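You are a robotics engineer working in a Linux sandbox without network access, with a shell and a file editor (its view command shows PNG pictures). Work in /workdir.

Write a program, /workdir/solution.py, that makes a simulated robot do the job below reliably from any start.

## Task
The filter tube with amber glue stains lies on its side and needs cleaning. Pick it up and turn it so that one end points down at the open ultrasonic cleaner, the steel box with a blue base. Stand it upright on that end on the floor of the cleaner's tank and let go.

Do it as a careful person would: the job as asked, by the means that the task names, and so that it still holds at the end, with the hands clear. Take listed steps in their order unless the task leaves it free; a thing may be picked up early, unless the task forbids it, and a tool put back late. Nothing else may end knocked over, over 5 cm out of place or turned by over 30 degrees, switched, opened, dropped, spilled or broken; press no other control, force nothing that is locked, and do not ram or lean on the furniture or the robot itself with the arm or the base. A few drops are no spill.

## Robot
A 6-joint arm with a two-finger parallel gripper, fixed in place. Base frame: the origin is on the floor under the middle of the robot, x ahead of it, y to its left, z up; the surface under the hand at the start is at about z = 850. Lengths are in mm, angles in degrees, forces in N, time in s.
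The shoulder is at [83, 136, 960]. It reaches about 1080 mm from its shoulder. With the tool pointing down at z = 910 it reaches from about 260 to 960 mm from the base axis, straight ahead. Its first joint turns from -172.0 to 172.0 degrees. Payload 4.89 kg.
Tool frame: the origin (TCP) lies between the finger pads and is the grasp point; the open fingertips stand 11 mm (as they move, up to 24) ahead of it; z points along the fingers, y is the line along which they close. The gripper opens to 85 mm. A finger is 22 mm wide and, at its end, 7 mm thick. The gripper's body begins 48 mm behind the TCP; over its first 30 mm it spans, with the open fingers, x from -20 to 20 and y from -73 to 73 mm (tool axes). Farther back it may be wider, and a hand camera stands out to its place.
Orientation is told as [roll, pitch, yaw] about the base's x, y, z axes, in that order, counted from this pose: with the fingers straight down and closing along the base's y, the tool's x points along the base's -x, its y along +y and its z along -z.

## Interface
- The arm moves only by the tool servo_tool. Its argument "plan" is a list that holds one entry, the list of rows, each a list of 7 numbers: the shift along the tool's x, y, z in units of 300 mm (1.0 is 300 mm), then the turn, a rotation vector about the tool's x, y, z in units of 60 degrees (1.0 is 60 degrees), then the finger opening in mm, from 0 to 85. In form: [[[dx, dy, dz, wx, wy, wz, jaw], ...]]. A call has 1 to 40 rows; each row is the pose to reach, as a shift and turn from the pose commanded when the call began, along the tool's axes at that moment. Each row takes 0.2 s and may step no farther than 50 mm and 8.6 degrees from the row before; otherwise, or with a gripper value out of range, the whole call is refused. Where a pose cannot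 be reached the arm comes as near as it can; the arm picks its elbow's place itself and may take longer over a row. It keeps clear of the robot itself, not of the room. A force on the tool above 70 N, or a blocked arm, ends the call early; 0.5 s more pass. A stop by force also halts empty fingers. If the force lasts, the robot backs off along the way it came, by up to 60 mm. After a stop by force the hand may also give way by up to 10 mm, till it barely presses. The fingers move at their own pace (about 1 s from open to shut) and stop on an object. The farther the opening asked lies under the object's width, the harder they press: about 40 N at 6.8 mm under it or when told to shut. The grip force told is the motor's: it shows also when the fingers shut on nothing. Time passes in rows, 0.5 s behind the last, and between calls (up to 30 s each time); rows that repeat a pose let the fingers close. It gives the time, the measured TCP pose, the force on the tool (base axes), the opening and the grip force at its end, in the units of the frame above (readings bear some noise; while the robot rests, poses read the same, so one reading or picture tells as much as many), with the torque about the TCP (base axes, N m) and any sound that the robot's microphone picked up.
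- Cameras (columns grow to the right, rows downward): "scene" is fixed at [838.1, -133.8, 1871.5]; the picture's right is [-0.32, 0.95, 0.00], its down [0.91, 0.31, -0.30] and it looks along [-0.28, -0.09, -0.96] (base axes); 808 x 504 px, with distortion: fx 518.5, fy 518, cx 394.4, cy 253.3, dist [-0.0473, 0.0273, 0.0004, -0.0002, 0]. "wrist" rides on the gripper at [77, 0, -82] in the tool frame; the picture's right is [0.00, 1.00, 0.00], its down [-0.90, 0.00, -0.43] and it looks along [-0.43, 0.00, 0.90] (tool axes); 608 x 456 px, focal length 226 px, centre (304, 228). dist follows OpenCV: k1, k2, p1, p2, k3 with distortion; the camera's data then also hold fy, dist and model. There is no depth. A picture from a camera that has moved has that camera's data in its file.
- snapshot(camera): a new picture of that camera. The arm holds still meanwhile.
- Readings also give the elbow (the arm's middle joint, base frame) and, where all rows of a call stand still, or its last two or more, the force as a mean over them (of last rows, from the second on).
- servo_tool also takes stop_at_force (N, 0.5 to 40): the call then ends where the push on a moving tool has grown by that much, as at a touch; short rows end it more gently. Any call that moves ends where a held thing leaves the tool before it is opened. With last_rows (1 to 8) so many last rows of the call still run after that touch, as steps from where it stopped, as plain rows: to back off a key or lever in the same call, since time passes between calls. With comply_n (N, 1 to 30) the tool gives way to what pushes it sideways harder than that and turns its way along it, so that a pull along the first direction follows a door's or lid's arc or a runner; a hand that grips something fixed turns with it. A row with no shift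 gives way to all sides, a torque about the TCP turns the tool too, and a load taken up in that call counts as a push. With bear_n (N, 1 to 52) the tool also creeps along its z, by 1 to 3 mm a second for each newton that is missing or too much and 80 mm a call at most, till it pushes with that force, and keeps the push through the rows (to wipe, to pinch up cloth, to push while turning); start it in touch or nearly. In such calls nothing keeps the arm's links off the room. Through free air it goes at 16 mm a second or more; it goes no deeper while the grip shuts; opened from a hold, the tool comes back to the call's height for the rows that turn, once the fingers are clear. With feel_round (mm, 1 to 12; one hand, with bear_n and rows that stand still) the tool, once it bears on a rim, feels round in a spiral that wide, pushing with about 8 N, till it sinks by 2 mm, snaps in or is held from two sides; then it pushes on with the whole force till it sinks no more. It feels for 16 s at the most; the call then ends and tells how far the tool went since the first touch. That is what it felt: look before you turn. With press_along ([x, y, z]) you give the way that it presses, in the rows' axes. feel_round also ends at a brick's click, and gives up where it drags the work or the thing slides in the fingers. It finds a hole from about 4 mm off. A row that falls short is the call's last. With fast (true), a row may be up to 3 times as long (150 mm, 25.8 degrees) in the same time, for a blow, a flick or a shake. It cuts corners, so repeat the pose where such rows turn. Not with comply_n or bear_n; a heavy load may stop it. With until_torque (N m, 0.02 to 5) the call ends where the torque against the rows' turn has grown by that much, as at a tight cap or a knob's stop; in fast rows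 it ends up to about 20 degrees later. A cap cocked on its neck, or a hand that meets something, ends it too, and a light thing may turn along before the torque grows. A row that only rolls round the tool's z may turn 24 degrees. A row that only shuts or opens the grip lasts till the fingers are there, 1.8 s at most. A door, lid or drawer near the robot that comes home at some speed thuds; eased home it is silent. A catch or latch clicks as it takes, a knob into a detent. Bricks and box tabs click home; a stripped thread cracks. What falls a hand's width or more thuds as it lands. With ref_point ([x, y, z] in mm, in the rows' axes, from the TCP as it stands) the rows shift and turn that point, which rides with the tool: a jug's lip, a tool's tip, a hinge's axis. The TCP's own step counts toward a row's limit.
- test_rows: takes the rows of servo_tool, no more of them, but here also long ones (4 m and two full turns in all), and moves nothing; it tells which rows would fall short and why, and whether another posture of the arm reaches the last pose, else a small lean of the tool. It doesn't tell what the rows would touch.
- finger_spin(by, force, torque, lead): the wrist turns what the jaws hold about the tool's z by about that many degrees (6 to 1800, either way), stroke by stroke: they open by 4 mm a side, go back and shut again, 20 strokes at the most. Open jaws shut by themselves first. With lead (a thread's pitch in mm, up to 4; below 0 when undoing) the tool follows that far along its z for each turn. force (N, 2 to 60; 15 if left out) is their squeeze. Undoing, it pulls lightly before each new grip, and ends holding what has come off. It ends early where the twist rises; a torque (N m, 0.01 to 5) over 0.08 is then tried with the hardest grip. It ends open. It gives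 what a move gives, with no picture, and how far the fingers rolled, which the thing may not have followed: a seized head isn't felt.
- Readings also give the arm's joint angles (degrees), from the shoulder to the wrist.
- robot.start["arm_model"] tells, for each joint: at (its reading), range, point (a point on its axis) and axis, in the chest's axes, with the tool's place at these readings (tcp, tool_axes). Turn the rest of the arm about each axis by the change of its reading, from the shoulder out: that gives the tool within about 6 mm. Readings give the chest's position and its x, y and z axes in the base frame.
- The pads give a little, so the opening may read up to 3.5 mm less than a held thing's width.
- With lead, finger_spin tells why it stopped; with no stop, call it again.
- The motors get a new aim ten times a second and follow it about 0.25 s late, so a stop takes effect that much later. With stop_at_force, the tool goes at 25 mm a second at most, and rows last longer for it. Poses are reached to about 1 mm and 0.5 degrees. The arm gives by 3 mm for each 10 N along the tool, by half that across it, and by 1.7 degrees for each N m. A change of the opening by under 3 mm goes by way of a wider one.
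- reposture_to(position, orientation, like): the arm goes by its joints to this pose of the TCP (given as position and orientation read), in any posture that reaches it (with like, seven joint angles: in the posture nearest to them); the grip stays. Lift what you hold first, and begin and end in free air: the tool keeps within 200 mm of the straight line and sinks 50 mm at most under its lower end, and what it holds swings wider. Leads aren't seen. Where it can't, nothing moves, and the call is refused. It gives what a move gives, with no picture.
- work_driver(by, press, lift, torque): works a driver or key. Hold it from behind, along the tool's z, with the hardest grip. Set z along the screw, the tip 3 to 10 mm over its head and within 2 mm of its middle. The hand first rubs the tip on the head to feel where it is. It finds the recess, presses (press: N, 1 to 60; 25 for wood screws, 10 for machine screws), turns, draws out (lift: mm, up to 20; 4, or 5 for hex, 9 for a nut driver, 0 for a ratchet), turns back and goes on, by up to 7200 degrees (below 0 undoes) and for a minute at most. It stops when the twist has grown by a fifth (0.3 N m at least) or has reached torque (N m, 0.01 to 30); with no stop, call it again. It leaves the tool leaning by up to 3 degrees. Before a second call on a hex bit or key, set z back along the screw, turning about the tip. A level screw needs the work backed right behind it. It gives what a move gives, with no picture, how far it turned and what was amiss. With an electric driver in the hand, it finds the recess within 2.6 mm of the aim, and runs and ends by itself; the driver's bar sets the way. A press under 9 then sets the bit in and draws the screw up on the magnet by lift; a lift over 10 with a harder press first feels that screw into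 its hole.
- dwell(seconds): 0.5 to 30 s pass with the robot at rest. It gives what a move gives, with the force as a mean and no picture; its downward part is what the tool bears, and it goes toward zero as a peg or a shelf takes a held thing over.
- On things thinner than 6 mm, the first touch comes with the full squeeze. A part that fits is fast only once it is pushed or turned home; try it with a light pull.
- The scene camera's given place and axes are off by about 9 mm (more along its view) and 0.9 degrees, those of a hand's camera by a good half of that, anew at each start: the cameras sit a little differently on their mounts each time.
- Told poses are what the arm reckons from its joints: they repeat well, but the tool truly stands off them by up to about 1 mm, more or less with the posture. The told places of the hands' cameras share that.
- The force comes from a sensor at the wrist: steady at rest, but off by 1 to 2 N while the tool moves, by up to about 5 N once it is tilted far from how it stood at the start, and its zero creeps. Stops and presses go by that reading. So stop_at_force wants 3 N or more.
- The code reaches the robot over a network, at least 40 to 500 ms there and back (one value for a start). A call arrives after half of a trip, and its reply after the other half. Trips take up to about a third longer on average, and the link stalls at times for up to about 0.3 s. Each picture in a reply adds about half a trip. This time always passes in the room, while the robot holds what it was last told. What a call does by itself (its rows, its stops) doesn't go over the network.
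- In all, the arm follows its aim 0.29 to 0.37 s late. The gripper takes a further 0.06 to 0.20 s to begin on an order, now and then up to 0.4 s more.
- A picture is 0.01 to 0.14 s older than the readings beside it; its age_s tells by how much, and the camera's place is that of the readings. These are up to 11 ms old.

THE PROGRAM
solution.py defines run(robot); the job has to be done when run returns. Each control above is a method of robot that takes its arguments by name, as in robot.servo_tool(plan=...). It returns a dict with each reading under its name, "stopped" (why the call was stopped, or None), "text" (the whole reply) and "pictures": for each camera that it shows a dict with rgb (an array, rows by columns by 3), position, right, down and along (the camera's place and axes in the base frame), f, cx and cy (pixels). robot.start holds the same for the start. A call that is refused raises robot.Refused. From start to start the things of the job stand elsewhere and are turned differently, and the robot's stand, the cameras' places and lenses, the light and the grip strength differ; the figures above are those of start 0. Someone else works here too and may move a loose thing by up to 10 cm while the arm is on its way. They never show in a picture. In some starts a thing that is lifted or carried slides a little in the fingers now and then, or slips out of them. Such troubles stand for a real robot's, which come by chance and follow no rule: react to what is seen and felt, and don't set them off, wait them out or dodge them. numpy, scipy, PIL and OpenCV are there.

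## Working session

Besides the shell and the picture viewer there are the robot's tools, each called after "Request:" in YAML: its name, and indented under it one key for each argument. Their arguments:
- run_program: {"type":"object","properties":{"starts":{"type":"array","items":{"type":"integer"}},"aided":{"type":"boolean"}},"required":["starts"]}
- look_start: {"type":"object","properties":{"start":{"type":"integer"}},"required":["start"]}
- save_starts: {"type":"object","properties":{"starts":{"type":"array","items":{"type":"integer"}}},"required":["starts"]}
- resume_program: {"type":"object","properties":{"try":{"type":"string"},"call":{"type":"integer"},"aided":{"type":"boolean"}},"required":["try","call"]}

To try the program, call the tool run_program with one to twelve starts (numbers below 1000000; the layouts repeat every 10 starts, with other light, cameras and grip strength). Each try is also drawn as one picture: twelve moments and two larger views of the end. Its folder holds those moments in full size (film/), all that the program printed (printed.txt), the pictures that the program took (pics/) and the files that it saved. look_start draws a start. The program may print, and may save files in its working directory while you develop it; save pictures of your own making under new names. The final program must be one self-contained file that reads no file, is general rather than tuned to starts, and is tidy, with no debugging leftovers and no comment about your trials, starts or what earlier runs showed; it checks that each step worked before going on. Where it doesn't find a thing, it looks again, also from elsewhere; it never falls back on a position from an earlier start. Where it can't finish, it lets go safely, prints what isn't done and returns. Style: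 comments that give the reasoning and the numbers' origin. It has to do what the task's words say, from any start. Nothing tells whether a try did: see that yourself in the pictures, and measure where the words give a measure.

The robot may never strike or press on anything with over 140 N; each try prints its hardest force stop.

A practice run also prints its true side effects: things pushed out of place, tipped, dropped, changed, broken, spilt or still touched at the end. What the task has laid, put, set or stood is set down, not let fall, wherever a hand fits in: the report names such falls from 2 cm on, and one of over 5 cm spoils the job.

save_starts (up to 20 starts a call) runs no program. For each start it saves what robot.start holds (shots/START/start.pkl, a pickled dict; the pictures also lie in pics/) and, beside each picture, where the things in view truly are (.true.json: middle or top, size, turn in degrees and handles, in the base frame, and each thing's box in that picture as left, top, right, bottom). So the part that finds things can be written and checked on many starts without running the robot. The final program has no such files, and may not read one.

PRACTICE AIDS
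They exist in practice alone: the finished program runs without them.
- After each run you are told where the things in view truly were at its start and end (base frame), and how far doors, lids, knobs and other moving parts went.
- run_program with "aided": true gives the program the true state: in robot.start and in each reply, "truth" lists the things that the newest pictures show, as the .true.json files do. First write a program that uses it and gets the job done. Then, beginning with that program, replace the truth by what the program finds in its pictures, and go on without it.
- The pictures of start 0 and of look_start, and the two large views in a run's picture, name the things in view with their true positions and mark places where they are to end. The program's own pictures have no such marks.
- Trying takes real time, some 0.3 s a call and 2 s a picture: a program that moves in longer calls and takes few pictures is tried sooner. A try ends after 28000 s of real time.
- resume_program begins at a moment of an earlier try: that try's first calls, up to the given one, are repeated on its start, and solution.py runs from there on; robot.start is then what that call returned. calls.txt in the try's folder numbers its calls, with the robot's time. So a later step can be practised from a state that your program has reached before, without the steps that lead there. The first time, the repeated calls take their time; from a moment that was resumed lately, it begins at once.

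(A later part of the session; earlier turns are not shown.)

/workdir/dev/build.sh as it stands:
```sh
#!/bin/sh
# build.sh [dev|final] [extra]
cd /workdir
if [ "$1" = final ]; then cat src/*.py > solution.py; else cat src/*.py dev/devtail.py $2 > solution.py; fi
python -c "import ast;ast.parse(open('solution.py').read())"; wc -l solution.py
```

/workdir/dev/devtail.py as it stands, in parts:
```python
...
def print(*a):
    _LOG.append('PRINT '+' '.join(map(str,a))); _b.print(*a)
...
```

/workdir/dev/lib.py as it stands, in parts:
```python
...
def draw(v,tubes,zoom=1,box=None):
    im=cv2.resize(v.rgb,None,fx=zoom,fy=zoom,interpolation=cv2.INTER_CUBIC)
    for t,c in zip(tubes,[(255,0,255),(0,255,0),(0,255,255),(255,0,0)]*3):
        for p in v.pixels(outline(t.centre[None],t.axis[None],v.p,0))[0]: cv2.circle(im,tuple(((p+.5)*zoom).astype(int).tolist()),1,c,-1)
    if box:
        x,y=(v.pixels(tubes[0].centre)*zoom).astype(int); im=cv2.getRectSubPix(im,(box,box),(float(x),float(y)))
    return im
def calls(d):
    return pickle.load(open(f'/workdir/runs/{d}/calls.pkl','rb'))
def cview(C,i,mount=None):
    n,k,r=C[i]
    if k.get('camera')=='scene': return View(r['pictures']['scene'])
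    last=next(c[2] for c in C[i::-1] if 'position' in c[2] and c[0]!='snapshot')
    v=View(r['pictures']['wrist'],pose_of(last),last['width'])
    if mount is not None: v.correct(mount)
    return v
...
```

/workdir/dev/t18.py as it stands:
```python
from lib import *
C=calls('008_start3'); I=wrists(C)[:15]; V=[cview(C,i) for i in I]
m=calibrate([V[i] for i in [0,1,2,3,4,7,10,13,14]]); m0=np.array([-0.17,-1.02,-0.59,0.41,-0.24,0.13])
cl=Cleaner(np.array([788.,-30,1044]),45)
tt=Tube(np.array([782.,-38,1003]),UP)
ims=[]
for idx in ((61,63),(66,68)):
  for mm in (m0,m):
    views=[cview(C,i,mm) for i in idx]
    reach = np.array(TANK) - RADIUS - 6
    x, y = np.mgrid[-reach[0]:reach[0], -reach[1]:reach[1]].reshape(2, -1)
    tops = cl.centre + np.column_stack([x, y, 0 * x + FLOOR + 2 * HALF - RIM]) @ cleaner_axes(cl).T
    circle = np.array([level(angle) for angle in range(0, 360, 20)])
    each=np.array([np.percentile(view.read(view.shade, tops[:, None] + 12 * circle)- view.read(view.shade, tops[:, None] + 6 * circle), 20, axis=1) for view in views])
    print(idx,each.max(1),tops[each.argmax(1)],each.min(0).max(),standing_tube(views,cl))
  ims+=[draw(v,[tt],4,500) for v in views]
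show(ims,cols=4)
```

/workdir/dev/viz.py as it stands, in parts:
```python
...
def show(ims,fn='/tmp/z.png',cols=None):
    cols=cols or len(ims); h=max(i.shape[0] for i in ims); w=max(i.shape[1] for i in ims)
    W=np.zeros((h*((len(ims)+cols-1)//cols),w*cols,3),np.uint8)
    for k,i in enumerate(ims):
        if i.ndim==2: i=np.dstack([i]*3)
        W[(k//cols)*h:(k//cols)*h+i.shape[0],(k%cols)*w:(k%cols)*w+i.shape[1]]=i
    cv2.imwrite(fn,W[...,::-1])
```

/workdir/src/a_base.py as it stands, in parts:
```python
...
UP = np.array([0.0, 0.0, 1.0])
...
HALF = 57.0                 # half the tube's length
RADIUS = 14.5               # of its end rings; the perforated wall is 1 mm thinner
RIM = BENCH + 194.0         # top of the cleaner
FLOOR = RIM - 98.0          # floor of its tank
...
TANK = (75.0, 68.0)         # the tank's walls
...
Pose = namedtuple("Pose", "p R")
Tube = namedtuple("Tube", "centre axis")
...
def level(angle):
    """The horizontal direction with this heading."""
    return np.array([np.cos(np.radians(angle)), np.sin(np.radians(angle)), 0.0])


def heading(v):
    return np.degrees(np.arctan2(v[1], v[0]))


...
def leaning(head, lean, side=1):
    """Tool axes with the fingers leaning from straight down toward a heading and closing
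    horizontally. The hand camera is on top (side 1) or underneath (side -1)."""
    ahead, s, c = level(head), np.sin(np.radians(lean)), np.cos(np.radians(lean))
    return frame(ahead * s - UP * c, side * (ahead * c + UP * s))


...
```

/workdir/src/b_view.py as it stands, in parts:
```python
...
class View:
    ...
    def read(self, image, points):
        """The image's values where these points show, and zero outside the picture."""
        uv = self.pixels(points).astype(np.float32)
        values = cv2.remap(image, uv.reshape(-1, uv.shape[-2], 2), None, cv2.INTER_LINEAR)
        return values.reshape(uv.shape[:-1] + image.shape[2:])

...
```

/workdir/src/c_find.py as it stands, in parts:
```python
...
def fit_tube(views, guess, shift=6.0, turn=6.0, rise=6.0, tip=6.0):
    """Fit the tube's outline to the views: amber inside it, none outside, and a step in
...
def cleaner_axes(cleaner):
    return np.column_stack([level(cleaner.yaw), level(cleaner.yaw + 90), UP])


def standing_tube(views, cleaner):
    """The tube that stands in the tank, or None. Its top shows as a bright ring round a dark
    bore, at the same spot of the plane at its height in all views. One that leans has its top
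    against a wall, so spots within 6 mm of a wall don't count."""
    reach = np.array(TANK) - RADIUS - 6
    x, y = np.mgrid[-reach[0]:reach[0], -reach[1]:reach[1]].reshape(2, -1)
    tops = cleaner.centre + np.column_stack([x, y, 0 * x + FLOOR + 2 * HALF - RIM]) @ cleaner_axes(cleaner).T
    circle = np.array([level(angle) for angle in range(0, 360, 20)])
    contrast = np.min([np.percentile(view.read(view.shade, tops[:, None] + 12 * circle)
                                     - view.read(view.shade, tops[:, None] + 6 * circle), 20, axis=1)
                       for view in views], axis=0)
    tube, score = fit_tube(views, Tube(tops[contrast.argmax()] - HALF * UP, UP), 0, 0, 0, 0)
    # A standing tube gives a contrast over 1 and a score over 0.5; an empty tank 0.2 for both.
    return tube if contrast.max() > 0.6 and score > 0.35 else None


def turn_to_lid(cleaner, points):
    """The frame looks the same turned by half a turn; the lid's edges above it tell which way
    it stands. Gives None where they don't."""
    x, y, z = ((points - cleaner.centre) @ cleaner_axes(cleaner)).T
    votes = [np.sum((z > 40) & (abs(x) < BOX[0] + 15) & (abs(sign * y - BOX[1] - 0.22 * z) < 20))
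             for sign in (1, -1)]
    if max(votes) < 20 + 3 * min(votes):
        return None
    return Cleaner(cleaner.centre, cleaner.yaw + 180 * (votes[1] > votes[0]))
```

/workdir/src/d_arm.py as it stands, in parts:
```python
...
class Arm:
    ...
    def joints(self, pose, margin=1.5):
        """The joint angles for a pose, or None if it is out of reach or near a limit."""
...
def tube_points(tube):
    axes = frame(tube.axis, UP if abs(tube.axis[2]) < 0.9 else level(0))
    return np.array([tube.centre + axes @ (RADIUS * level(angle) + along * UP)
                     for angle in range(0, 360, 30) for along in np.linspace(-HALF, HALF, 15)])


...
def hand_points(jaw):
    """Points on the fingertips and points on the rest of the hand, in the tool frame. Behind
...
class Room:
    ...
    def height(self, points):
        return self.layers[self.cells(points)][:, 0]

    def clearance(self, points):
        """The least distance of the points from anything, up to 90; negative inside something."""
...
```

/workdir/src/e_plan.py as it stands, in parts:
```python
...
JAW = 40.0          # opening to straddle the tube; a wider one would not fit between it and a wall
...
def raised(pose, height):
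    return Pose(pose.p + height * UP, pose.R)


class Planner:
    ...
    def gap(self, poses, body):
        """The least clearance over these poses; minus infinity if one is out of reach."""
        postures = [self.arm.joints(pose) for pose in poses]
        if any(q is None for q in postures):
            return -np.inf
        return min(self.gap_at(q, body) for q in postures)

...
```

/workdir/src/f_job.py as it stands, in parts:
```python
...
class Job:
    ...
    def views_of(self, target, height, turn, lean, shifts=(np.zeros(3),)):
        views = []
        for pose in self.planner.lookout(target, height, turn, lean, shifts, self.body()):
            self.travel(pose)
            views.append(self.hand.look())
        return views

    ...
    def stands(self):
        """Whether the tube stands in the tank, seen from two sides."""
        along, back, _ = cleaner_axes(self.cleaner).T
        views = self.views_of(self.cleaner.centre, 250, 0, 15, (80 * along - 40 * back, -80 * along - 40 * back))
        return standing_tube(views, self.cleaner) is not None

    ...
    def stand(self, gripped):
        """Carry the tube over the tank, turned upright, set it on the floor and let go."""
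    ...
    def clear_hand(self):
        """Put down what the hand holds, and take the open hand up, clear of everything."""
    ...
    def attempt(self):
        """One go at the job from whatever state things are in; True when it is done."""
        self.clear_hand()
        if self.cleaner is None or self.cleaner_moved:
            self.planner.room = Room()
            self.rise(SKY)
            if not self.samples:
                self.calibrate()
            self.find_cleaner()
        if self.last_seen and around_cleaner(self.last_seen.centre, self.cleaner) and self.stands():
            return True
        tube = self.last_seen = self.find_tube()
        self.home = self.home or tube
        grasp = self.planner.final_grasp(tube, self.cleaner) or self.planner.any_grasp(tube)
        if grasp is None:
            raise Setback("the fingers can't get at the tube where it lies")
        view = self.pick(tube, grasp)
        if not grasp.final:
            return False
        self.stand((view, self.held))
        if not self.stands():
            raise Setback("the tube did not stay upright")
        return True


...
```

View /tmp/z.png

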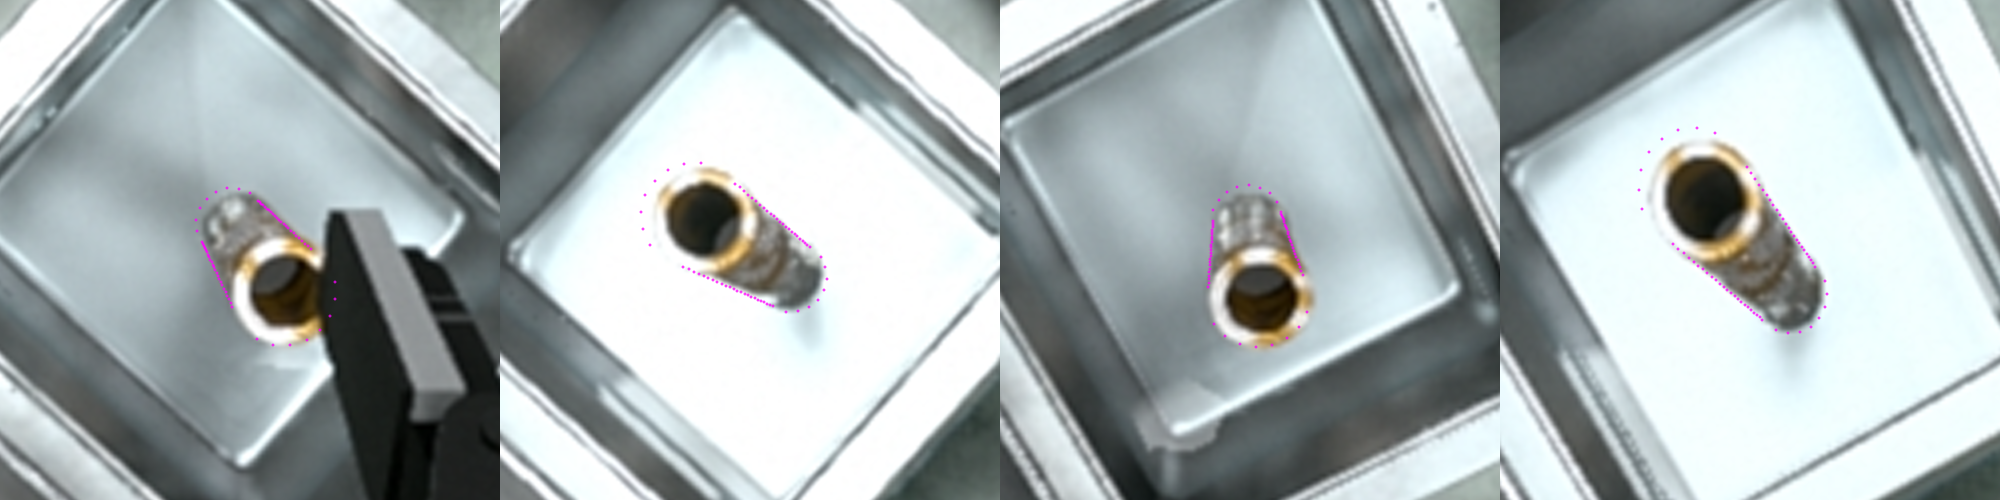

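```bash
cd /workdir && python - <<'EOF'
def sub(fn, old, new):
    s=open(fn).read(); assert s.count(old)==1,(fn,old,s.count(old)); open(fn,'w').write(s.replace(old,new))
f='src/c_find.py'
s=open(f).read()
i=s.index('def standing_tube'); j=s.index('def turn_to_lid')
s=s[:i]+'''def standing_tube(views, cleaner):
    """The tube that stands in the tank, or None. Its top shows as a bright ring round a dark
    bore, within 2 mm of the same spot of the plane at its height in all views. One that leans
    has its top against a wall, so spots within 6 mm of a wall don't count."""
    reach = np.array(TANK) - RADIUS - 6
    x, y = np.mgrid[-reach[0]:reach[0], -reach[1]:reach[1]]
    local = np.dstack([x, y, np.full_like(x, FLOOR + 2 * HALF - RIM)]).reshape(-1, 1, 3)
    tops = cleaner.centre + local @ cleaner_axes(cleaner).T
    circle = np.array([level(angle) for angle in range(0, 360, 20)])
    contrast = []
    for view in views:
        steps = view.read(view.shade, tops + 12 * circle) - view.read(view.shade, tops + 6 * circle)
        contrast.append(cv2.dilate(np.percentile(steps, 20, axis=1).reshape(x.shape), np.ones((5, 5))))
    contrast = np.min(contrast, axis=0)
    tube, score = fit_tube(views, Tube(tops[contrast.argmax(), 0] - HALF * UP, UP), 1.5, 0, 1.5, 0)
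    # A standing tube gives a contrast of about 1 and a score of 0.5; an empty tank 0.2 for both.
    return tube if contrast.max() > 0.6 and score > 0.33 else None


'''+s[j:]
open(f,'w').write(s)
f='src/f_job.py'
sub(f,'''        along, back, _ = cleaner_axes(self.cleaner).T
        views = self.views_of(self.cleaner.centre, 250, 0, 15, (80 * along - 40 * back, -80 * along - 40 * back))
''','''        side = 75 * level(heading(self.cleaner.centre - self.planner.arm.base) + 90)
        views = self.views_of(self.cleaner.centre, 260, 0, 15, (side, -side))
''')
sub(f,'''        self.stand((view, self.held))
        if not self.stands():''','''        self.stand((view, self.held))
        self.clear_hand()
        if not self.stands():''')
EOF
cd dev; python t18.py; cd ..; dev/build.sh dev
```

```text
(61, 63) [0.86 1.25] [[ 784.46  -38.49 1060.  ]
 [ 781.64  -42.73 1060.  ]] 0.40141994 Tube(centre=array([ 782.77,  -40.2 , 1008.28]), axis=array([0., 0., 1.]))
(61, 63) [0.86 1.3 ] [[ 782.34  -37.78 1060.  ]
 [ 780.93  -40.61 1060.  ]] 0.8591908 Tube(centre=array([780.81, -40.47, 997.25]), axis=array([0., 0., 1.]))
(66, 68) [1.08 1.38] [[ 783.05  -38.49 1060.  ]
 [ 779.51  -43.44 1060.  ]] 0.89695734 Tube(centre=array([784.06, -37.98, 999.28]), axis=array([0., 0., 1.]))
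(66, 68) [1.09 1.39] [[ 781.64  -38.49 1060.  ]
 [ 780.93  -40.61 1060.  ]] 1.0888389 Tube(centre=array([781.03, -39.35, 991.97]), axis=array([0., 0., 1.]))
1323 solution.py
```

Request:
run_program:
  starts: [0,1,2,4]
  aided: true

```text
start 0: the program ran to its end; ended at 129 s after 63 calls; force stops 0; side effects: none; picture: runs/009_start0/film.png
truly, at the start (base frame, mm): used filter screen middle [562.0, -506.0, 868.0], turned 45.0 degrees; cleaner lid middle [802.0, 36.0, 1132.0], turned to 105.0 degrees (shut 0.0, open 105.0); ultrasonic cleaner plug middle [727.0, 150.0, 950.0], turned 45.0 degrees; coil tester plug middle [493.0, -83.0, 950.0], turned 45.0 degrees; ultrasonic cleaner cord middle [734.0, 74.0, 865.0]; coil tester cord middle [530.0, -126.0, 865.0]; coil test key middle [686.0, -177.0, 900.0], slid to -0.0 (shut 0.0, open 2.0); ultrasonic cleaner middle [851.0, -62.0, 947.0], turned 27.0 degrees; coil tester middle [643.0, -191.0, 888.0], turned 45.0 degrees; pulse counter plug middle [394.0, -182.0, 950.0], turned 45.0 degrees; cleaner timer dial middle [850.0, -174.0, 892.0], turned to 0.0 degrees (shut 0.0, open 180.0); encoder wheel crank middle [526.0, -314.0, 914.0], turned to 0.0 degrees (shut 0.0, open 360.0)
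truly, at the end (base frame, mm): used filter screen middle [852.0, -60.0, 1003.0], turned -74.0 degrees; cleaner lid middle [802.0, 36.0, 1132.0], turned to 105.0 degrees (shut 0.0, open 105.0); ultrasonic cleaner middle [851.0, -62.0, 947.0], turned 27.0 degrees; coil test key middle [686.0, -177.0, 900.0], slid to -0.0 (shut 0.0, open 2.0); cleaner timer dial middle [850.0, -174.0, 892.0], turned to 0.0 degrees (shut 0.0, open 180.0); coil tester middle [643.0, -191.0, 888.0], turned 45.0 degrees; coil tester plug middle [493.0, -83.0, 950.0], turned 45.0 degrees
truly, parts that move: cleaner lid turns from 0 (shut) to 105 (open) degrees: 105 at the start, 105 to 105 on the way, 105 at the end; coil test key slides from 0 (shut) to 2 (open) mm: -0 at the start, -0 to -0 on the way, -0 at the end; cleaner timer dial turns from 0 (shut) to 180 (open) degrees: 0 at the start, 0 to 0 on the way, 0 at the end; encoder wheel crank turns from 0 (shut) to 360 (open) degrees: 0 at the start, 0 to 0 on the way, 0 at the end; counter zero key slides from 0 (shut) to 2 (open) mm: -0 at the start, -0 to -0 on the way, -0 at the end; nozzle case lid turns from 0 (shut) to 170 (open) degrees: -0 at the start, -0 to -0 on the way, -0 at the end; needle case lid turns from 0 (shut) to 170 (open) degrees: -0 at the start, -0 to -0 on the way, -0 at the end; nozzle case lid turns from 0 (shut) to 170 (open) degrees: -0 at the start, -0 to -0 on the way, -0 at the end
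Done: the tube stands upright on the floor of the cleaner's tank.

start 1: the program ran to its end; ended at 122 s after 62 calls; force stops 0; side effects: none; picture: runs/009_start1/film.png
truly, at the start (base frame, mm): used filter screen middle [526.0, -542.0, 868.0], turned 45.0 degrees; ultrasonic cleaner plug middle [692.0, 114.0, 950.0], turned 45.0 degrees; coil tester plug middle [458.0, -119.0, 950.0], turned 45.0 degrees
truly, at the end (base frame, mm): used filter screen middle [803.0, -82.0, 1003.0], turned -63.0 degrees; cleaner lid middle [889.0, -16.0, 1132.0], turned to 105.0 degrees (shut 0.0, open 105.0); ultrasonic cleaner middle [801.0, -83.0, 947.0], turned -53.0 degrees; coil test key middle [650.0, -212.0, 900.0], slid to -0.0 (shut 0.0, open 2.0); cleaner start key middle [774.0, -187.0, 894.0], slid to -0.0 (shut 0.0, open 2.0); cleaner timer dial middle [691.0, -102.0, 892.0], turned to 0.0 degrees (shut 0.0, open 180.0); coil tester middle [608.0, -226.0, 888.0], turned 45.0 degrees; coil tester plug middle [458.0, -119.0, 950.0], turned 45.0 degrees; ultrasonic cleaner plug middle [692.0, 114.0, 950.0], turned 45.0 degrees; sponge middle [877.0, -269.0, 866.0]; wire basket middle [750.0, -382.0, 897.0], turned 45.0 degrees; encoder wheel crank middle [490.0, -349.0, 914.0], turned to 0.0 degrees (shut 0.0, open 360.0); coil tester cord middle [494.0, -161.0, 865.0]; ultrasonic cleaner cord middle [769.0, 60.0, 866.0]; filter housing cap middle [1008.0, -364.0, 965.0], turned 45.0 degrees; pulse counter plug middle [359.0, -218.0, 950.0], turned 45.0 degrees
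truly, parts that move: coil test key slides from 0 (shut) to 2 (open) mm: -0 at the start, -0 to -0 on the way, -0 at the end; encoder wheel crank turns from 0 (shut) to 360 (open) degrees: 0 at the start, 0 to 0 on the way, 0 at the end; cleaner lid turns from 0 (shut) to 105 (open) degrees: 105 at the start, 105 to 105 on the way, 105 at the end; cleaner start key slides from 0 (shut) to 2 (open) mm: -0 at the start, -0 to -0 on the way, -0 at the end; cleaner timer dial turns from 0 (shut) to 180 (open) degrees: 0 at the start, 0 to 0 on the way, 0 at the end; counter zero key slides from 0 (shut) to 2 (open) mm: -0 at the start, -0 to -0 on the way, -0 at the end; nozzle case lid turns from 0 (shut) to 170 (open) degrees: -0 at the start, -0 to -0 on the way, -0 at the end; needle case lid turns from 0 (shut) to 170 (open) degrees: -0 at the start, -0 to -0 on the way, -0 at the end
Done: the tube stands upright on the floor of the cleaner's tank.

start 2: the program ran to its end; ended at 275 s after 194 calls; force stops 0; side effects: none; picture: runs/009_start2/film.png
truly, at the start (base frame, mm): used filter screen middle [805.0, -561.0, 868.0], turned 90.0 degrees; cleaner lid middle [556.0, -72.0, 1132.0], turned to 105.0 degrees (shut 0.0, open 105.0); coil tester plug middle [458.0, -310.0, 950.0], turned 90.0 degrees; ultrasonic cleaner plug middle [458.0, 20.0, 950.0], turned 90.0 degrees; pulse counter plug middle [458.0, -450.0, 950.0], turned 90.0 degrees; coil test key middle [660.0, -240.0, 900.0], slid to -0.0 (shut 0.0, open 2.0); coil tester cord middle [514.0, -315.0, 865.0]; coil tester middle [640.0, -280.0, 888.0], turned 90.0 degrees; ultrasonic cleaner middle [620.0, 18.0, 947.0], turned 145.0 degrees; ultrasonic cleaner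 cord middle [522.0, -43.0, 867.0]; encoder wheel crank middle [644.0, -450.0, 914.0], turned to 0.0 degrees (shut 0.0, open 360.0)
truly, at the end (base frame, mm): used filter screen middle [798.0, -532.0, 869.0], turned -38.0 degrees; steel parts tray middle [805.0, -505.0, 859.0], turned 90.0 degrees; encoder wheel crank middle [644.0, -450.0, 914.0], turned to 0.0 degrees (shut 0.0, open 360.0); used strainer disc middle [790.0, -472.0, 855.0], turned 90.0 degrees; counter zero key middle [615.0, -528.0, 912.0], slid to -0.0 (shut 0.0, open 2.0); parts scale middle [1040.0, -505.0, 859.0], turned 90.0 degrees; wire basket middle [850.0, -289.0, 897.0], turned 90.0 degrees; nozzle case lid middle [802.0, -811.0, 869.0], turned to -0.0 degrees (shut 0.0, open 170.0); gauge plunger middle [1064.0, -310.0, 988.0], slid to -0.0 (shut 0.0, open 25.0); cleaning wire tube middle [801.0, -811.0, 865.0], turned 47.0 degrees; glue nozzle middle [800.0, -811.0, 857.0], turned 92.0 degrees; nozzle case middle [801.0, -811.0, 856.0], turned 92.0 degrees; pulse counter plug middle [458.0, -450.0, 950.0], turned 90.0 degrees; needle case lid middle [862.0, -818.0, 863.0], turned to -0.0 degrees (shut 0.0, open 170.0); coil tester middle [640.0, -280.0, 888.0], turned 90.0 degrees; needle case middle [862.0, -818.0, 855.0], turned 91.0 degrees
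truly, parts that move: cleaner lid turns from 0 (shut) to 105 (open) degrees: 105 at the start, 105 to 105 on the way, 105 at the end; coil test key slides from 0 (shut) to 2 (open) mm: -0 at the start, -0 to -0 on the way, -0 at the end; encoder wheel crank turns from 0 (shut) to 360 (open) degrees: 0 at the start, 0 to 0 on the way, 0 at the end; cleaner timer dial turns from 0 (shut) to 180 (open) degrees: 0 at the start, 0 to 0 on the way, 0 at the end; counter zero key slides from 0 (shut) to 2 (open) mm: -0 at the start, -0 to -0 on the way, -0 at the end; nozzle case lid turns from 0 (shut) to 170 (open) degrees: -0 at the start, -0 to -0 on the way, -0 at the end; needle case lid turns from 0 (shut) to 170 (open) degrees: -0 at the start, -0 to -0 on the way, -0 at the end; nozzle case lid turns from 0 (shut) to 170 (open) degrees: -0 at the start, -0 to -0 on the way, -0 at the end
Setback: the tube is not where it was.
Setback: the fingers can't get at the tube where it lies.
Setback: the fingers can't get at the tube where it lies.
Setback: the fingers can't get at the tube where it lies.
Setback: the fingers can't get at the tube where it lies.
Setback: the fingers can't get at the tube where it lies.
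Setback: the fingers can't get at the tube where it lies.
Setback: the fingers can't get at the tube where it lies.
Setback: the fingers can't get at the tube where it lies.
Not done: the tube does not stand in the cleaner's tank.

start 4: the program ran to its end; ended at 123 s after 63 calls; force stops 0; side effects: none; picture: runs/009_start4/film.png
truly, at the start (base frame, mm): used filter screen middle [491.0, -506.0, 868.0], turned 45.0 degrees; ultrasonic cleaner plug middle [656.0, 150.0, 950.0], turned 45.0 degrees; coil tester plug middle [423.0, -83.0, 950.0], turned 45.0 degrees
truly, at the end (base frame, mm): used filter screen middle [830.0, 15.0, 1003.0], turned -52.0 degrees; cleaner lid middle [904.0, 100.0, 1132.0], turned to 105.0 degrees (shut 0.0, open 105.0); ultrasonic cleaner middle [832.0, 17.0, 947.0], turned -41.0 degrees; cleaner start key middle [826.0, -90.0, 894.0], slid to -0.0 (shut 0.0, open 2.0); cleaner timer dial middle [727.0, -24.0, 892.0], turned to 0.0 degrees (shut 0.0, open 180.0); coil test key middle [615.0, -177.0, 900.0], slid to -0.0 (shut 0.0, open 2.0); ultrasonic cleaner plug middle [656.0, 150.0, 950.0], turned 45.0 degrees; sponge middle [841.0, -234.0, 866.0]; coil tester middle [573.0, -191.0, 888.0], turned 45.0 degrees; air pump knob middle [1085.0, -216.0, 1042.0], slid to -0.0 (shut 0.0, open 60.0); parts brush middle [962.0, -113.0, 867.0], turned 37.0 degrees; filter housing cap middle [972.0, -329.0, 965.0], turned 45.0 degrees; ultrasonic cleaner cord middle [761.0, 134.0, 868.0]; coil tester plug middle [423.0, -83.0, 950.0], turned 45.0 degrees; wire basket middle [714.0, -346.0, 897.0], turned 45.0 degrees
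truly, parts that move: coil test key slides from 0 (shut) to 2 (open) mm: -0 at the start, -0 to -0 on the way, -0 at the end; encoder wheel crank turns from 0 (shut) to 360 (open) degrees: 0 at the start, 0 to 0 on the way, 0 at the end; cleaner lid turns from 0 (shut) to 105 (open) degrees: 105 at the start, 105 to 105 on the way, 105 at the end; cleaner timer dial turns from 0 (shut) to 180 (open) degrees: 0 at the start, 0 to 0 on the way, 0 at the end; cleaner start key slides from 0 (shut) to 2 (open) mm: -0 at the start, -0 to -0 on the way, -0 at the end; counter zero key slides from 0 (shut) to 2 (open) mm: -0 at the start, -0 to -0 on the way, -0 at the end; nozzle case lid turns from 0 (shut) to 170 (open) degrees: -0 at the start, -0 to -0 on the way, -0 at the end; needle case lid turns from 0 (shut) to 170 (open) degrees: -0 at the start, -0 to -0 on the way, -0 at the end
Done: the tube stands upright on the floor of the cleaner's tank.
```

```bash
cd /workdir && grep -v 'route ->' runs/009_start2/log.txt | sed -n '28,125p' | cut -c1-200; for s in 0 1 4; do grep -E 'calibrate|study|final_grasp|free_side|follow_slide|standing|stopped|leant|lean' runs/009_start$s/log.txt | cut -c1-200; done
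```

```text
  turn_to_lid -> C[ 618.9   15.2 1044. ] 144.6 [0.0s]
20 snap scene ([805.0, -561.0, 868.0], 90.0, 90)
  spot_tubes -> ((0.72, [ 782.6 -577.5  864.5], 0), (0.43, [ 769.71 -484.42  864.5 ], 70), (0.20, [ 943.45 -204.45  864.5 ], 70), (0.17, [  865.1 -1060.    864.5], 90)) [0.5s]
21 t43.8 n27 [728.6, -575.1, 1205.0] F[1.5, 0.7, 1.3] T[-0.05, 0.31, -0.08] w85.1 q[-56, 46, 26, 92, 65, 131] 
22 snap wrist ([805.0, -561.0, 868.0], 90.0, 90)
23 t45.4 n3 [694.1, -546.6, 1205.2] F[1.2, 0.0, 0.7] T[0.03, 0.21, -0.02] w85.1 q[-57, 35, 44, 99, 64, 130] 
24 snap wrist ([805.0, -561.0, 868.0], 90.0, 90)
25 t46.9 n3 [756.5, -539.5, 1204.7] F[0.7, -0.3, 0.6] T[0.04, 0.14, 0.0] w85.1 q[-53, 44, 29, 95, 66, 135] 
26 snap wrist ([805.0, -561.0, 868.0], 90.0, 90)
  calibrate -> [-2.52 -1.46 -1.2  -0.72  0.11  0.19] [0.5s]
  edge_points -> arr(10193, 3) [1.6s]
  spot_tubes -> ((0.75, [ 802.6 -562.5  864.5], 0), (0.41, [ 787.76 -475.62  864.5 ], 70), (0.15, [ 865.1 -562.5  864.5], 0), (0.15, [ 738.86 -544.06  864.5 ], 140)) [0.0s]
27 t51.4 n9 [709.4, -534.3, 1011.9] F[1.0, 0.4, 0.9] T[-0.01, 0.16, -0.04] w85.1 q[-51, 39, 61, 117, 78, 146] 
28 snap wrist ([805.0, -561.0, 868.0], 90.0, 90)
29 t53.0 n3 [672.8, -507.2, 1012.5] F[0.2, -0.3, 0.5] T[0.07, 0.04, 0.0] w85.1 q[-52, 33, 72, 121, 78, 146] 
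30 snap wrist ([805.0, -561.0, 868.0], 90.0, 90)
31 t54.8 n4 [736.1, -497.8, 1011.8] F[0.6, -0.1, 0.1] T[0.01, 0.08, 0.0] w85.1 q[-48, 39, 62, 118, 79, 150] 
32 snap wrist ([805.0, -561.0, 868.0], 90.0, 90)
33 t56.5 n4 [708.9, -434.6, 1012.2] F[0.6, 0.0, 0.5] T[0.02, 0.08, -0.01] w85.1 q[-46, 31, 76, 124, 80, 151] 
34 snap wrist ([805.0, -561.0, 868.0], 90.0, 90)
35 t59.2 n8 [709.1, -634.4, 1011.7] F[0.0, -0.1, 0.1] T[0.03, 0.01, 0.0] w85.1 q[-56, 52, 39, 107, 77, 142] 
36 snap wrist ([805.0, -561.0, 868.0], 90.0, 90)
  calibrate -> [-2.6  -2.05 -2.33 -0.8   0.11  0.22] [1.1s]
  edge_points -> arr(7164, 3) [1.2s]
  guess_tubes -> (T[ 807.1 -563.4  865.3] h5.1 e0.8, T[ 799.4 -502.9  851.8] h-90.4 e11.7) [0.0s]
  fit_tube -> (T[ 806.6 -562.3  867.8] h0.1 e0.3, 0.75) [0.3s]
  fit_tube -> (T[ 806.6 -562.3  867.8] h0.1 e0.2, 0.75) [0.3s]
  fit_tube -> (T[ 806.6 -562.3  867.8] h0.1 e0.3, 0.75) [0.3s]
  fit_tube -> (T[ 806.6 -562.3  867.8] h0.1 e0.3, 0.75) [0.3s]
  fit_tube -> (T[ 786.5 -520.4  860.2] h-75.7 e8.2, 0.27) [0.3s]
  fit_tube -> (T[ 789.  -518.1  859.1] h-71.3 e14.5, 0.32) [0.3s]
  is_blotched -> True [0.0s]
  is_blotched -> True [0.0s]
  fit_tube -> (T[ 806.4 -562.1  868.5] h0.0 e-0.2, 0.75) [0.3s]
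  refine_tube -> T[ 806.4 -562.1  868.5] h0.0 e-0.2 [0.3s]
  study -> T[ 806.4 -562.1  868.5] h0.0 e0.0 [6.9s]
  place -> (P[ 626.5   25.8 1049. ] h-125 l58 s-1, 10.70) [0.4s]
  final_grasp -> (P[ 760.4 -562.2  881.5] h0 l32 s1, T[32.1  0.  35.4] h-0.0 e32.0, True) [0.5s]
37 t66.2 n5 [760.1, -561.8, 1001.5] F[0.5, -1.0, 0.8] T[0.15, 0.14, 0.06] w85.1 q[-54, 47, 54, 121, 64, 130] 
38 t68.1 n2 [760.3, -561.6, 1001.7] F[0.6, -1.0, 0.2] T[0.13, 0.1, 0.06] w40.8 q[-54, 47, 54, 121, 64, 130] mean force: [0.54, -0.6, 0.49]
39 t72.3 n17 [760.4, -561.9, 921.8] F[1.1, -0.2, 1.7] T[0.04, 0.27, 0.01] w40.8 q[-54, 50, 59, 130, 64, 130] 
40 snap wrist ([798.0, -532.0, 869.0], -38.0, 90)
  fit_tube -> (T[ 818.9 -571.   868.5] h-0.6 e0.0, 0.32) [0.1s]
PRINT Setback: the tube is not where it was.
41 t75.3 n10 [759.8, -561.6, 1131.2] F[1.0, -0.1, 0.4] T[0.03, 0.17, -0.02] w40.8 q[-54, 46, 36, 103, 64, 130] 
42 t77.3 n2 [759.9, -561.6, 1131.3] F[1.5, -0.3, -0.5] T[0.06, 0.15, 0.0] w85.1 q[-54, 46, 36, 103, 64, 130] mean force: [0.89, -0.16, 0.0]
43 snap scene ([798.0, -532.0, 869.0], -38.0, 90)
  spot_tubes -> ((0.65, [ 778.77 -547.56  864.5 ], 50), (0.39, [ 768.05 -483.79  864.5 ], 60), (0.21, [ 742.12 -595.13  864.5 ], 50), (0.20, [ 943.45 -204.45  864.5 ], 70)) [0.5s]
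44 t79.5 n4 [706.4, -545.6, 1210.8] F[0.4, -0.2, 0.1] T[0.03, 0.07, 0.0] w85.1 q[-54, 46, 19, 80, 72, 130] 
45 snap wrist ([798.0, -532.0, 869.0], -38.0, 90)
46 t81.1 n3 [670.4, -518.0, 1210.8] F[0.7, 0.1, 0.6] T[0.02, 0.13, -0.02] w85.1 q[-55, 35, 39, 88, 72, 129] 
47 snap wrist ([798.0, -532.0, 869.0], -38.0, 90)
48 t82.7 n3 [733.8, -509.0, 1210.4] F[0.3, -0.2, 1.2] T[0.03, 0.1, 0.0] w85.1 q[-50, 45, 22, 82, 73, 133] 
49 snap wrist ([798.0, -532.0, 869.0], -38.0, 90)
  edge_points -> arr(10402, 3) [1.6s]
  spot_tubes -> ((0.65, [ 803.8 -529.4  864.5], 50), (0.33, [ 788.   -470.45  864.5 ], 50), (0.21, [ 763.63 -577.28  864.5 ], 50), (0.20, [ 622.06 -428.54  864.5 ], 80)) [0.0s]
50 t86.8 n8 [723.5, -473.1, 1012.2] F[-0.2, 0.0, 0.5] T[0.03, -0.01, 0.0] w85.1 q[-46, 35, 69, 124, 86, 169] 
51 snap wrist ([798.0, -532.0, 869.0], -38.0, 90)
52 t88.4 n3 [687.5, -447.4, 1011.7] F[1.4, -0.4, -0.1] T[0.08, 0.19, -0.03] w85.1 q[-46, 29, 79, 128, 85, 169] 
53 snap wrist ([798.0, -532.0, 869.0], -38.0, 90)
54 t90.2 n4 [750.0, -436.7, 1012.0] F[0.2, -0.7, 0.2] T[0.11, 0.04, 0.02] w85.1 q[-42, 35, 68, 124, 87, 173] 
55 snap wrist ([798.0, -532.0, 869.0], -38.0, 90)
56 t92.2 n5 [647.3, -408.6, 1011.9] F[0.6, -0.4, 0.6] T[0.1, 0.11, -0.01] w85.1 q[-47, 22, 89, 131, 85, 168] 
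57 snap wrist ([798.0, -532.0, 869.0], -38.0, 90)
58 t94.8 n8 [800.6, -537.4, 1011.9] F[0.5, 0.3, 0.8] T[-0.01, 0.11, -0.04] w85.1 q[-45, 52, 39, 111, 86, 170] 
59 snap wrist ([798.0, -532.0, 869.0], -38.0, 90)
  edge_points -> arr(6421, 3) [1.3s]
  guess_tubes -> (T[ 803.4 -532.8  868.1] h-125.0 e0.3, T[ 812.3 -471.6  853.7] h-47.0 e20.0) [0.0s]
  fit_tube -> (T[ 798.2 -532.9  869.1] h53.1 e1.1, 0.77) [0.3s]
  fit_tube -> (T[ 798.2 -532.9  869. ] h53.1 e1.2, 0.76) [0.3s]
  fit_tube -> (T[ 798.2 -532.9  869.2] h-127.0 e-1.1, 0.76) [0.3s]
  fit_tube -> (T[ 798.2 -532.9  869. ] h-126.9 e-1.2, 0.76) [0.3s]
  fit_tube -> (T[ 813.1 -470.   832.8] h-64.7 e59.7, 0.41) [0.3s]
  fit_tube -> (T[ 813.3 -470.3  832. ] h-66.0 e57.5, 0.43) [0.3s]
  is_blotched -> True [0.0s]
  is_blotched -> True [0.0s]
  is_blotched -> True [0.0s]
  fit_tube -> (T[ 798.1 -532.7  869.4] h52.6 e-0.1, 0.76) [0.3s]
  refine_tube -> T[ 798.1 -532.7  869.4] h52.6 e-0.1 [0.4s]
  study -> T[ 798.1 -532.7  869.4] h52.6 e0.0 [5.4s]
  final_grasp -> None [0.0s]
  any_grasp -> None [0.1s]
PRINT Setback: the fingers can't get at the tube where it lies.
60 t100.6 n6 [800.7, -537.2, 1122.4] F[-0.2, 0.0, -0.2] T[0.02, -0.03, -0.01] w85.1 q[-45, 56, 14, 91, 86, 170] 
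61 t101.7 n2 [800.7, -537.2, 1122.2] F[-0.2, -0.6, 0.0] T[0.1, -0.02, 0.02] w85.1 q[-45, 56, 14, 91, 86, 170] mean force: [0.1, -0.49, -0.14]
62 snap scene ([798.0, -532.0, 869.0], -38.0, 90)
  spot_tubes -> ((0.66, [ 778.77 -547.56  864.5 ], 50), (0.39, [ 768.05 -483.79  864.5 ], 60), (0.21, [ 742.12 -595.13  864.5 ], 50), (0.20, [ 943.45 -204.45  864.5 ], 70)) [0.5s]
63 t104.5 n7 [706.5, -545.3, 1210.0] F[0.7, 0.6, -0.3] T[-0.06, 0.1, -0.04] w85.1 q[-54, 46, 19, 80, 72, 130] 
64 snap wrist ([798.0, -532.0, 869.0], -38.0, 90)
65 t106.1 n3 [671.0, -517.9, 1210.5] F[0.3, 0.0, 0.0] T[0.01, 0.04, -0.01] w85.1 q[-55, 35, 39, 88, 72, 129] 
66 snap wrist ([798.0, -532.0, 869.0], -38.0, 90)
67 t107.9 n3 [733.7, -508.9, 1210.0] F[0.8, 0.3, -0.1] T[-0.04, 0.11, -0.02] w85.1 q[-50, 45, 22, 82, 73, 133] 
68 snap wrist ([798.0, -532.0, 869.0], -38.0, 90)
  edge_points -> arr(10313, 3) [1.7s]
  spot_tubes -> ((0.65, [ 803.8 -529.4  864.5], 50), (0.33, [ 788.   -470.45  864.5 ], 50), (0.21, [ 763.63 -577.28  864.5 ], 50), (0.21, [ 622.06 -428.54  864.5 ], 80)) [0.0s]
69 t111.8 n8 [723.3, -473.2, 1012.1] F[0.7, -0.1, 0.6] T[0.07, 0.11, -0.02] w85.1 q[-46, 35, 69, 124, 86, 169] 
70 snap wrist ([798.0, -532.0, 869.0], -38.0, 90)
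71 t113.4 n3 [687.1, -447.1, 1011.7] F[0.2, -1.3, 0.5] T[0.22, 0.04, 0.04] w85.1 q[-46, 29, 79, 127, 86, 169] 
  spot_cleaners -> ((0.79, [ 854.27  -62.52 1041.  ], 28), (0.50, [ 626.76 -380.59 1041.  ], 136), (0.47, [ 135.69   49.85 1041.  ], 172), (0.46, [ 502.93 -255.45 1041.  ], 136)) [0.5s]
  calibrate -> [1.61 1.88 1.26 0.   0.13 0.4 ] [0.6s]
  spot_cleaners -> ((0.79, [ 854.27  -62.52 1041.  ], 28), (0.48, [ 626.76 -380.59 1041.  ], 136), (0.46, [ 502.93 -255.45 1041.  ], 136), (0.44, [ 772.32   66.06 1041.  ], 28)) [0.5s]
  calibrate -> [ 1.49  0.99  2.92 -0.01  0.16  0.3 ] [0.3s]
  spot_cleaners -> ((0.92, [ 851.57  -61.69 1041.  ], 28), (0.41, [1094.89 -126.78 1041.  ], 32), (0.39, [ 891.86 -346.89 1041.  ], 40), (0.39, [ 795.06  -91.74 1041.  ], 28)) [0.0s]
  fit_cleaner -> (C[ 851.   -60.2 1044. ] 26.9, 0.64) [0.1s]
  calibrate -> [ 1.5   1.09  1.81 -0.02  0.15  0.35] [0.4s]
  calibrate -> [ 0.53  0.24  2.11 -0.11  0.21  0.42] [1.1s]
  study -> T[ 562.9 -507.6  868.2] h-45.1 e0.0 [7.2s]
  final_grasp -> (P[ 530.4 -475.   881.5] h-45 l24 s1, T[36.6  0.  30.8] h-0.0 e24.0, True) [0.8s]
  free_side -> -1 [0.0s]
  follow_slide -> (T[38.9  0.3 31.1] h0.7 e23.9, 0.99) [0.5s]
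  follow_slide -> (T[39.1 -0.5 30.9] h0.7 e23.9, 0.92) [0.4s]
  fit_cleaner -> (C[ 851.2  -64.8 1044. ] 26.3, 0.59) [0.1s]
55 t111.7 n15 [839.2, -65.2, 1051.2] F[-1.1, 0.2, -0.9] T[0.06, -0.35, -0.08] w28.4 q[-28, 32, 97, 181, 40, -31] stopped in row 12: the force on the tool changed by as much as was asked; the commanded
  standing_tube -> T[852.3 -57.9 990.6] h0.0 e90.0 [0.2s]
PRINT Done: the tube stands upright on the floor of the cleaner's tank.
  spot_cleaners -> ((0.88, [ 797.2   -98.98 1041.  ], 128), (0.40, [ 466.28 -242.01 1041.  ], 48), (0.40, [ 588.54 -465.92 1041.  ], 136), (0.40, [ 534.92 -175.09 1041.  ], 44)) [0.5s]
  calibrate -> [-0.   -3.71 -1.11 -0.12 -0.14  0.08] [0.6s]
  spot_cleaners -> ((0.87, [ 797.2   -98.98 1041.  ], 128), (0.43, [ 185.88 -468.06 1041.  ], 116), (0.40, [ 534.92 -175.09 1041.  ], 44), (0.40, [ 588.54 -465.92 1041.  ], 136)) [0.5s]
  calibrate -> [-0.13 -2.94 -3.79 -0.13 -0.13  0.06] [0.3s]
  spot_cleaners -> ((0.96, [ 802.07  -82.48 1041.  ], 128), (0.39, [ 837.66 -374.08 1041.  ], 44), (0.39, [1048.88 -106.5  1041.  ], 132), (0.39, [ 783.09 -421.22 1041.  ], 44)) [0.0s]
  fit_cleaner -> (C[ 802.2  -82.8 1044. ] 127.4, 0.63) [0.1s]
  calibrate -> [-0.14 -2.7  -3.31 -0.1  -0.12  0.05] [0.5s]
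  calibrate -> [-0.84 -3.55 -3.69 -0.2  -0.08  0.08] [1.1s]
  study -> T[ 527.  -542.2  868. ] h-45.1 e0.0 [7.6s]
  final_grasp -> (P[ 494.5 -509.7  881.1] h-45 l32 s1, T[32.1  0.  35.4] h0.0 e32.0, True) [0.4s]
  free_side -> -1 [0.0s]
  follow_slide -> (T[34.3 -0.4 36.6] h0.9 e32.1, 1.00) [0.5s]
  follow_slide -> (T[34.5 -0.1 36.9] h0.9 e32.6, 0.91) [0.4s]
  fit_cleaner -> (C[ 802.4  -84.3 1044. ] 307.2, 0.66) [0.0s]
54 t104.5 n15 [791.6, -89.3, 1051.0] F[-2.4, -1.8, 0.4] T[0.18, -0.29, -0.02] w28.7 q[-33, 24, 98, 151, 36, -57] stopped in row 12: the force on the tool changed by as much as was asked; the commanded
  standing_tube -> T[803.6 -82.  992. ] h0.0 e90.0 [0.2s]
PRINT Done: the tube stands upright on the floor of the cleaner's tank.
  spot_cleaners -> ((0.90, [ 832.33   30.67 1041.  ], 140), (0.43, [ 719.8   -78.55 1041.  ], 140), (0.41, [ 361.92 -286.1  1041.  ], 136), (0.41, [1257.46 -216.72 1041.  ], 136)) [0.5s]
  calibrate -> [ 0.36  2.08 -1.19 -0.05 -0.2  -0.01] [0.5s]
  spot_cleaners -> ((0.90, [ 832.33   30.67 1041.  ], 140), (0.46, [ 121.57   97.51 1041.  ], 24), (0.45, [  86.85  171.56 1041.  ], 20), (0.43, [ 719.8   -78.55 1041.  ], 140)) [0.5s]
  calibrate -> [ 1.01  3.83 -5.44 -0.01 -0.19 -0.23] [0.2s]
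  spot_cleaners -> ((0.94, [ 830.5    19.15 1041.  ], 140), (0.43, [ 955.1  -196.33 1041.  ], 136), (0.40, [1067.87  -50.22 1041.  ], 28), (0.38, [ 917.13 -134.89 1041.  ], 44)) [0.0s]
  fit_cleaner -> (C[ 830.8   17.  1044. ] 138.9, 0.68) [0.1s]
  calibrate -> [ 1.02  3.89 -5.45 -0.02 -0.19 -0.25] [0.3s]
  calibrate -> [ 0.71  3.16 -5.21 -0.08 -0.18 -0.23] [1.1s]
  study -> T[ 491.3 -507.   866.3] h135.1 e0.0 [6.5s]
  final_grasp -> (P[ 458.7 -474.5  879.3] h-45 l32 s1, T[32.1  0.  35.4] h0.0 e32.0, True) [0.5s]
  free_side -> -1 [0.0s]
  follow_slide -> (T[34.7 -0.2 37.8] h1.4 e32.2, 1.00) [0.4s]
  follow_slide -> (T[35.2  0.2 38.3] h1.4 e32.5, 0.93) [0.4s]
  fit_cleaner -> (C[ 832.9   16.5 1044. ] 318.6, 0.62) [0.1s]
55 t105.4 n15 [820.9, 7.4, 1052.9] F[-0.6, 0.4, 2.1] T[-0.2, -0.02, -0.15] w28.4 q[-25, 27, 92, 143, 35, -63] stopped in row 11: the force on the tool changed by as much as was asked; the commanded po
  standing_tube -> T[829.8  17.5 998.3] h0.0 e90.0 [0.2s]
PRINT Done: the tube stands upright on the floor of the cleaner's tank.
```

```bash
cd /workdir/dev && cat >> lib.py <<'EOF'
class Stop(Exception): pass
class Replay:
    Refused=type('Refused',(Exception,),{})
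    def __init__(s,C,until): s.C=C; s.i=0; s.start=C[0][2]; s.until=until
    def __getattr__(s,n):
        def g(**k):
            s.i+=1
            if s.i>s.until or s.i>=len(s.C): raise Stop()
            if s.C[s.i][0]!=n: print('replay differs at',s.i); raise Stop()
            return s.C[s.i][2]
        return g
def replay(d,until):
    """job state of run d (with that run's own program) just after call `until`"""
    C=calls(d); r=Replay(C,until); job=Job(r)
    for _ in range(12):
        try:
            if job.attempt(): break
        except Setback as e: print('setback',r.i,e)
        except Stop: break
    return job,C
def hmap(job,c,half=200,zoom=2.5,lo=845,hi=1000,extra=()):
    xs=np.arange(-half,half,1/zoom); P=np.stack(np.meshgrid(c[0]+xs,c[1]-xs),-1).reshape(-1,2)
    h=job.planner.room.height(P).reshape(len(xs),-1)
    im=cv2.applyColorMap(np.clip(np.sqrt(np.clip((h-lo)/(hi-lo),0,1))*255,0,255).astype(np.uint8),cv2.COLORMAP_TURBO)[...,::-1].copy()
    for pts,col in extra:
        for p in pts: cv2.circle(im,(int((p[0]-c[0]+half)*zoom),int((c[1]-p[1]+half)*zoom)),1,col,-1)
    return im
EOF
cat > t19.py <<'EOF'
from lib import *
job,C=replay('009_start2',59)
tube=job.last_seen; print(tube)
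pickle.dump((job.points,job.cleaner[:],tube[:],job.hand.mount),open('/tmp/s2.pkl','wb'))
v=cview(C,51,job.hand.mount)
show([hmap(job,tube.centre,200,2,extra=[(tube_points(tube),(255,255,255))]),draw(v,[tube],2,800)])
P=job.planner; tips,rest=hand_points(JAW)
for sign in (1,-1):
  for ang in (58,66,90):
    for side in (1,-1):
      axis=sign*tube.axis; R=leaning(heading(axis),90-ang,side); pose=Pose(tube.centre-42*axis*(ang<90)+13*UP,R)
      q=P.arm.joints(pose,-20)
      print(sign,ang,side,None if q is None else q.round(),[round(P.gap([raised(pose,h)],rest),1) for h in (0,40,120)],P.room.clearance(tips@R.T+raised(pose,9).p))
EOF
python t19.py
```

```text
setback 40 the tube is not where it was
setback 59 the fingers can't get at the tube where it lies
Tube(centre=array([ 798.08, -532.74,  869.38]), axis=array([0.61, 0.79, 0.  ]))
1 58 1 None [-inf, -inf, -inf] 3.7696199079188277
1 58 -1 None [-inf, -inf, -inf] 3.7696199079188277
1 66 1 None [-inf, -inf, -inf] 3.75
1 66 -1 None [-inf, -inf, -inf] 3.75
1 90 1 [-44.  78.   1.  79.  90.  83.] [-inf, -inf, -inf] 12.905762203319593
1 90 -1 [-44.  78.   1.  79.  90. -97.] [-inf, -inf, -inf] 12.905762203319593
-1 58 1 None [-inf, -inf, -inf] 8.740034297472699
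-1 58 -1 None [-inf, -inf, -inf] 8.740034297472699
-1 66 1 None [-inf, -inf, -inf] 8.367282602450473
-1 66 -1 None [-inf, -inf, -inf] 8.367282602450473
-1 90 1 [-44.  78.   1.  79.  90. -97.] [-inf, -inf, -inf] 12.905762203319593
-1 90 -1 [-44.  78.   1.  79.  90.  83.] [-inf, -inf, -inf] 12.905762203319593
```

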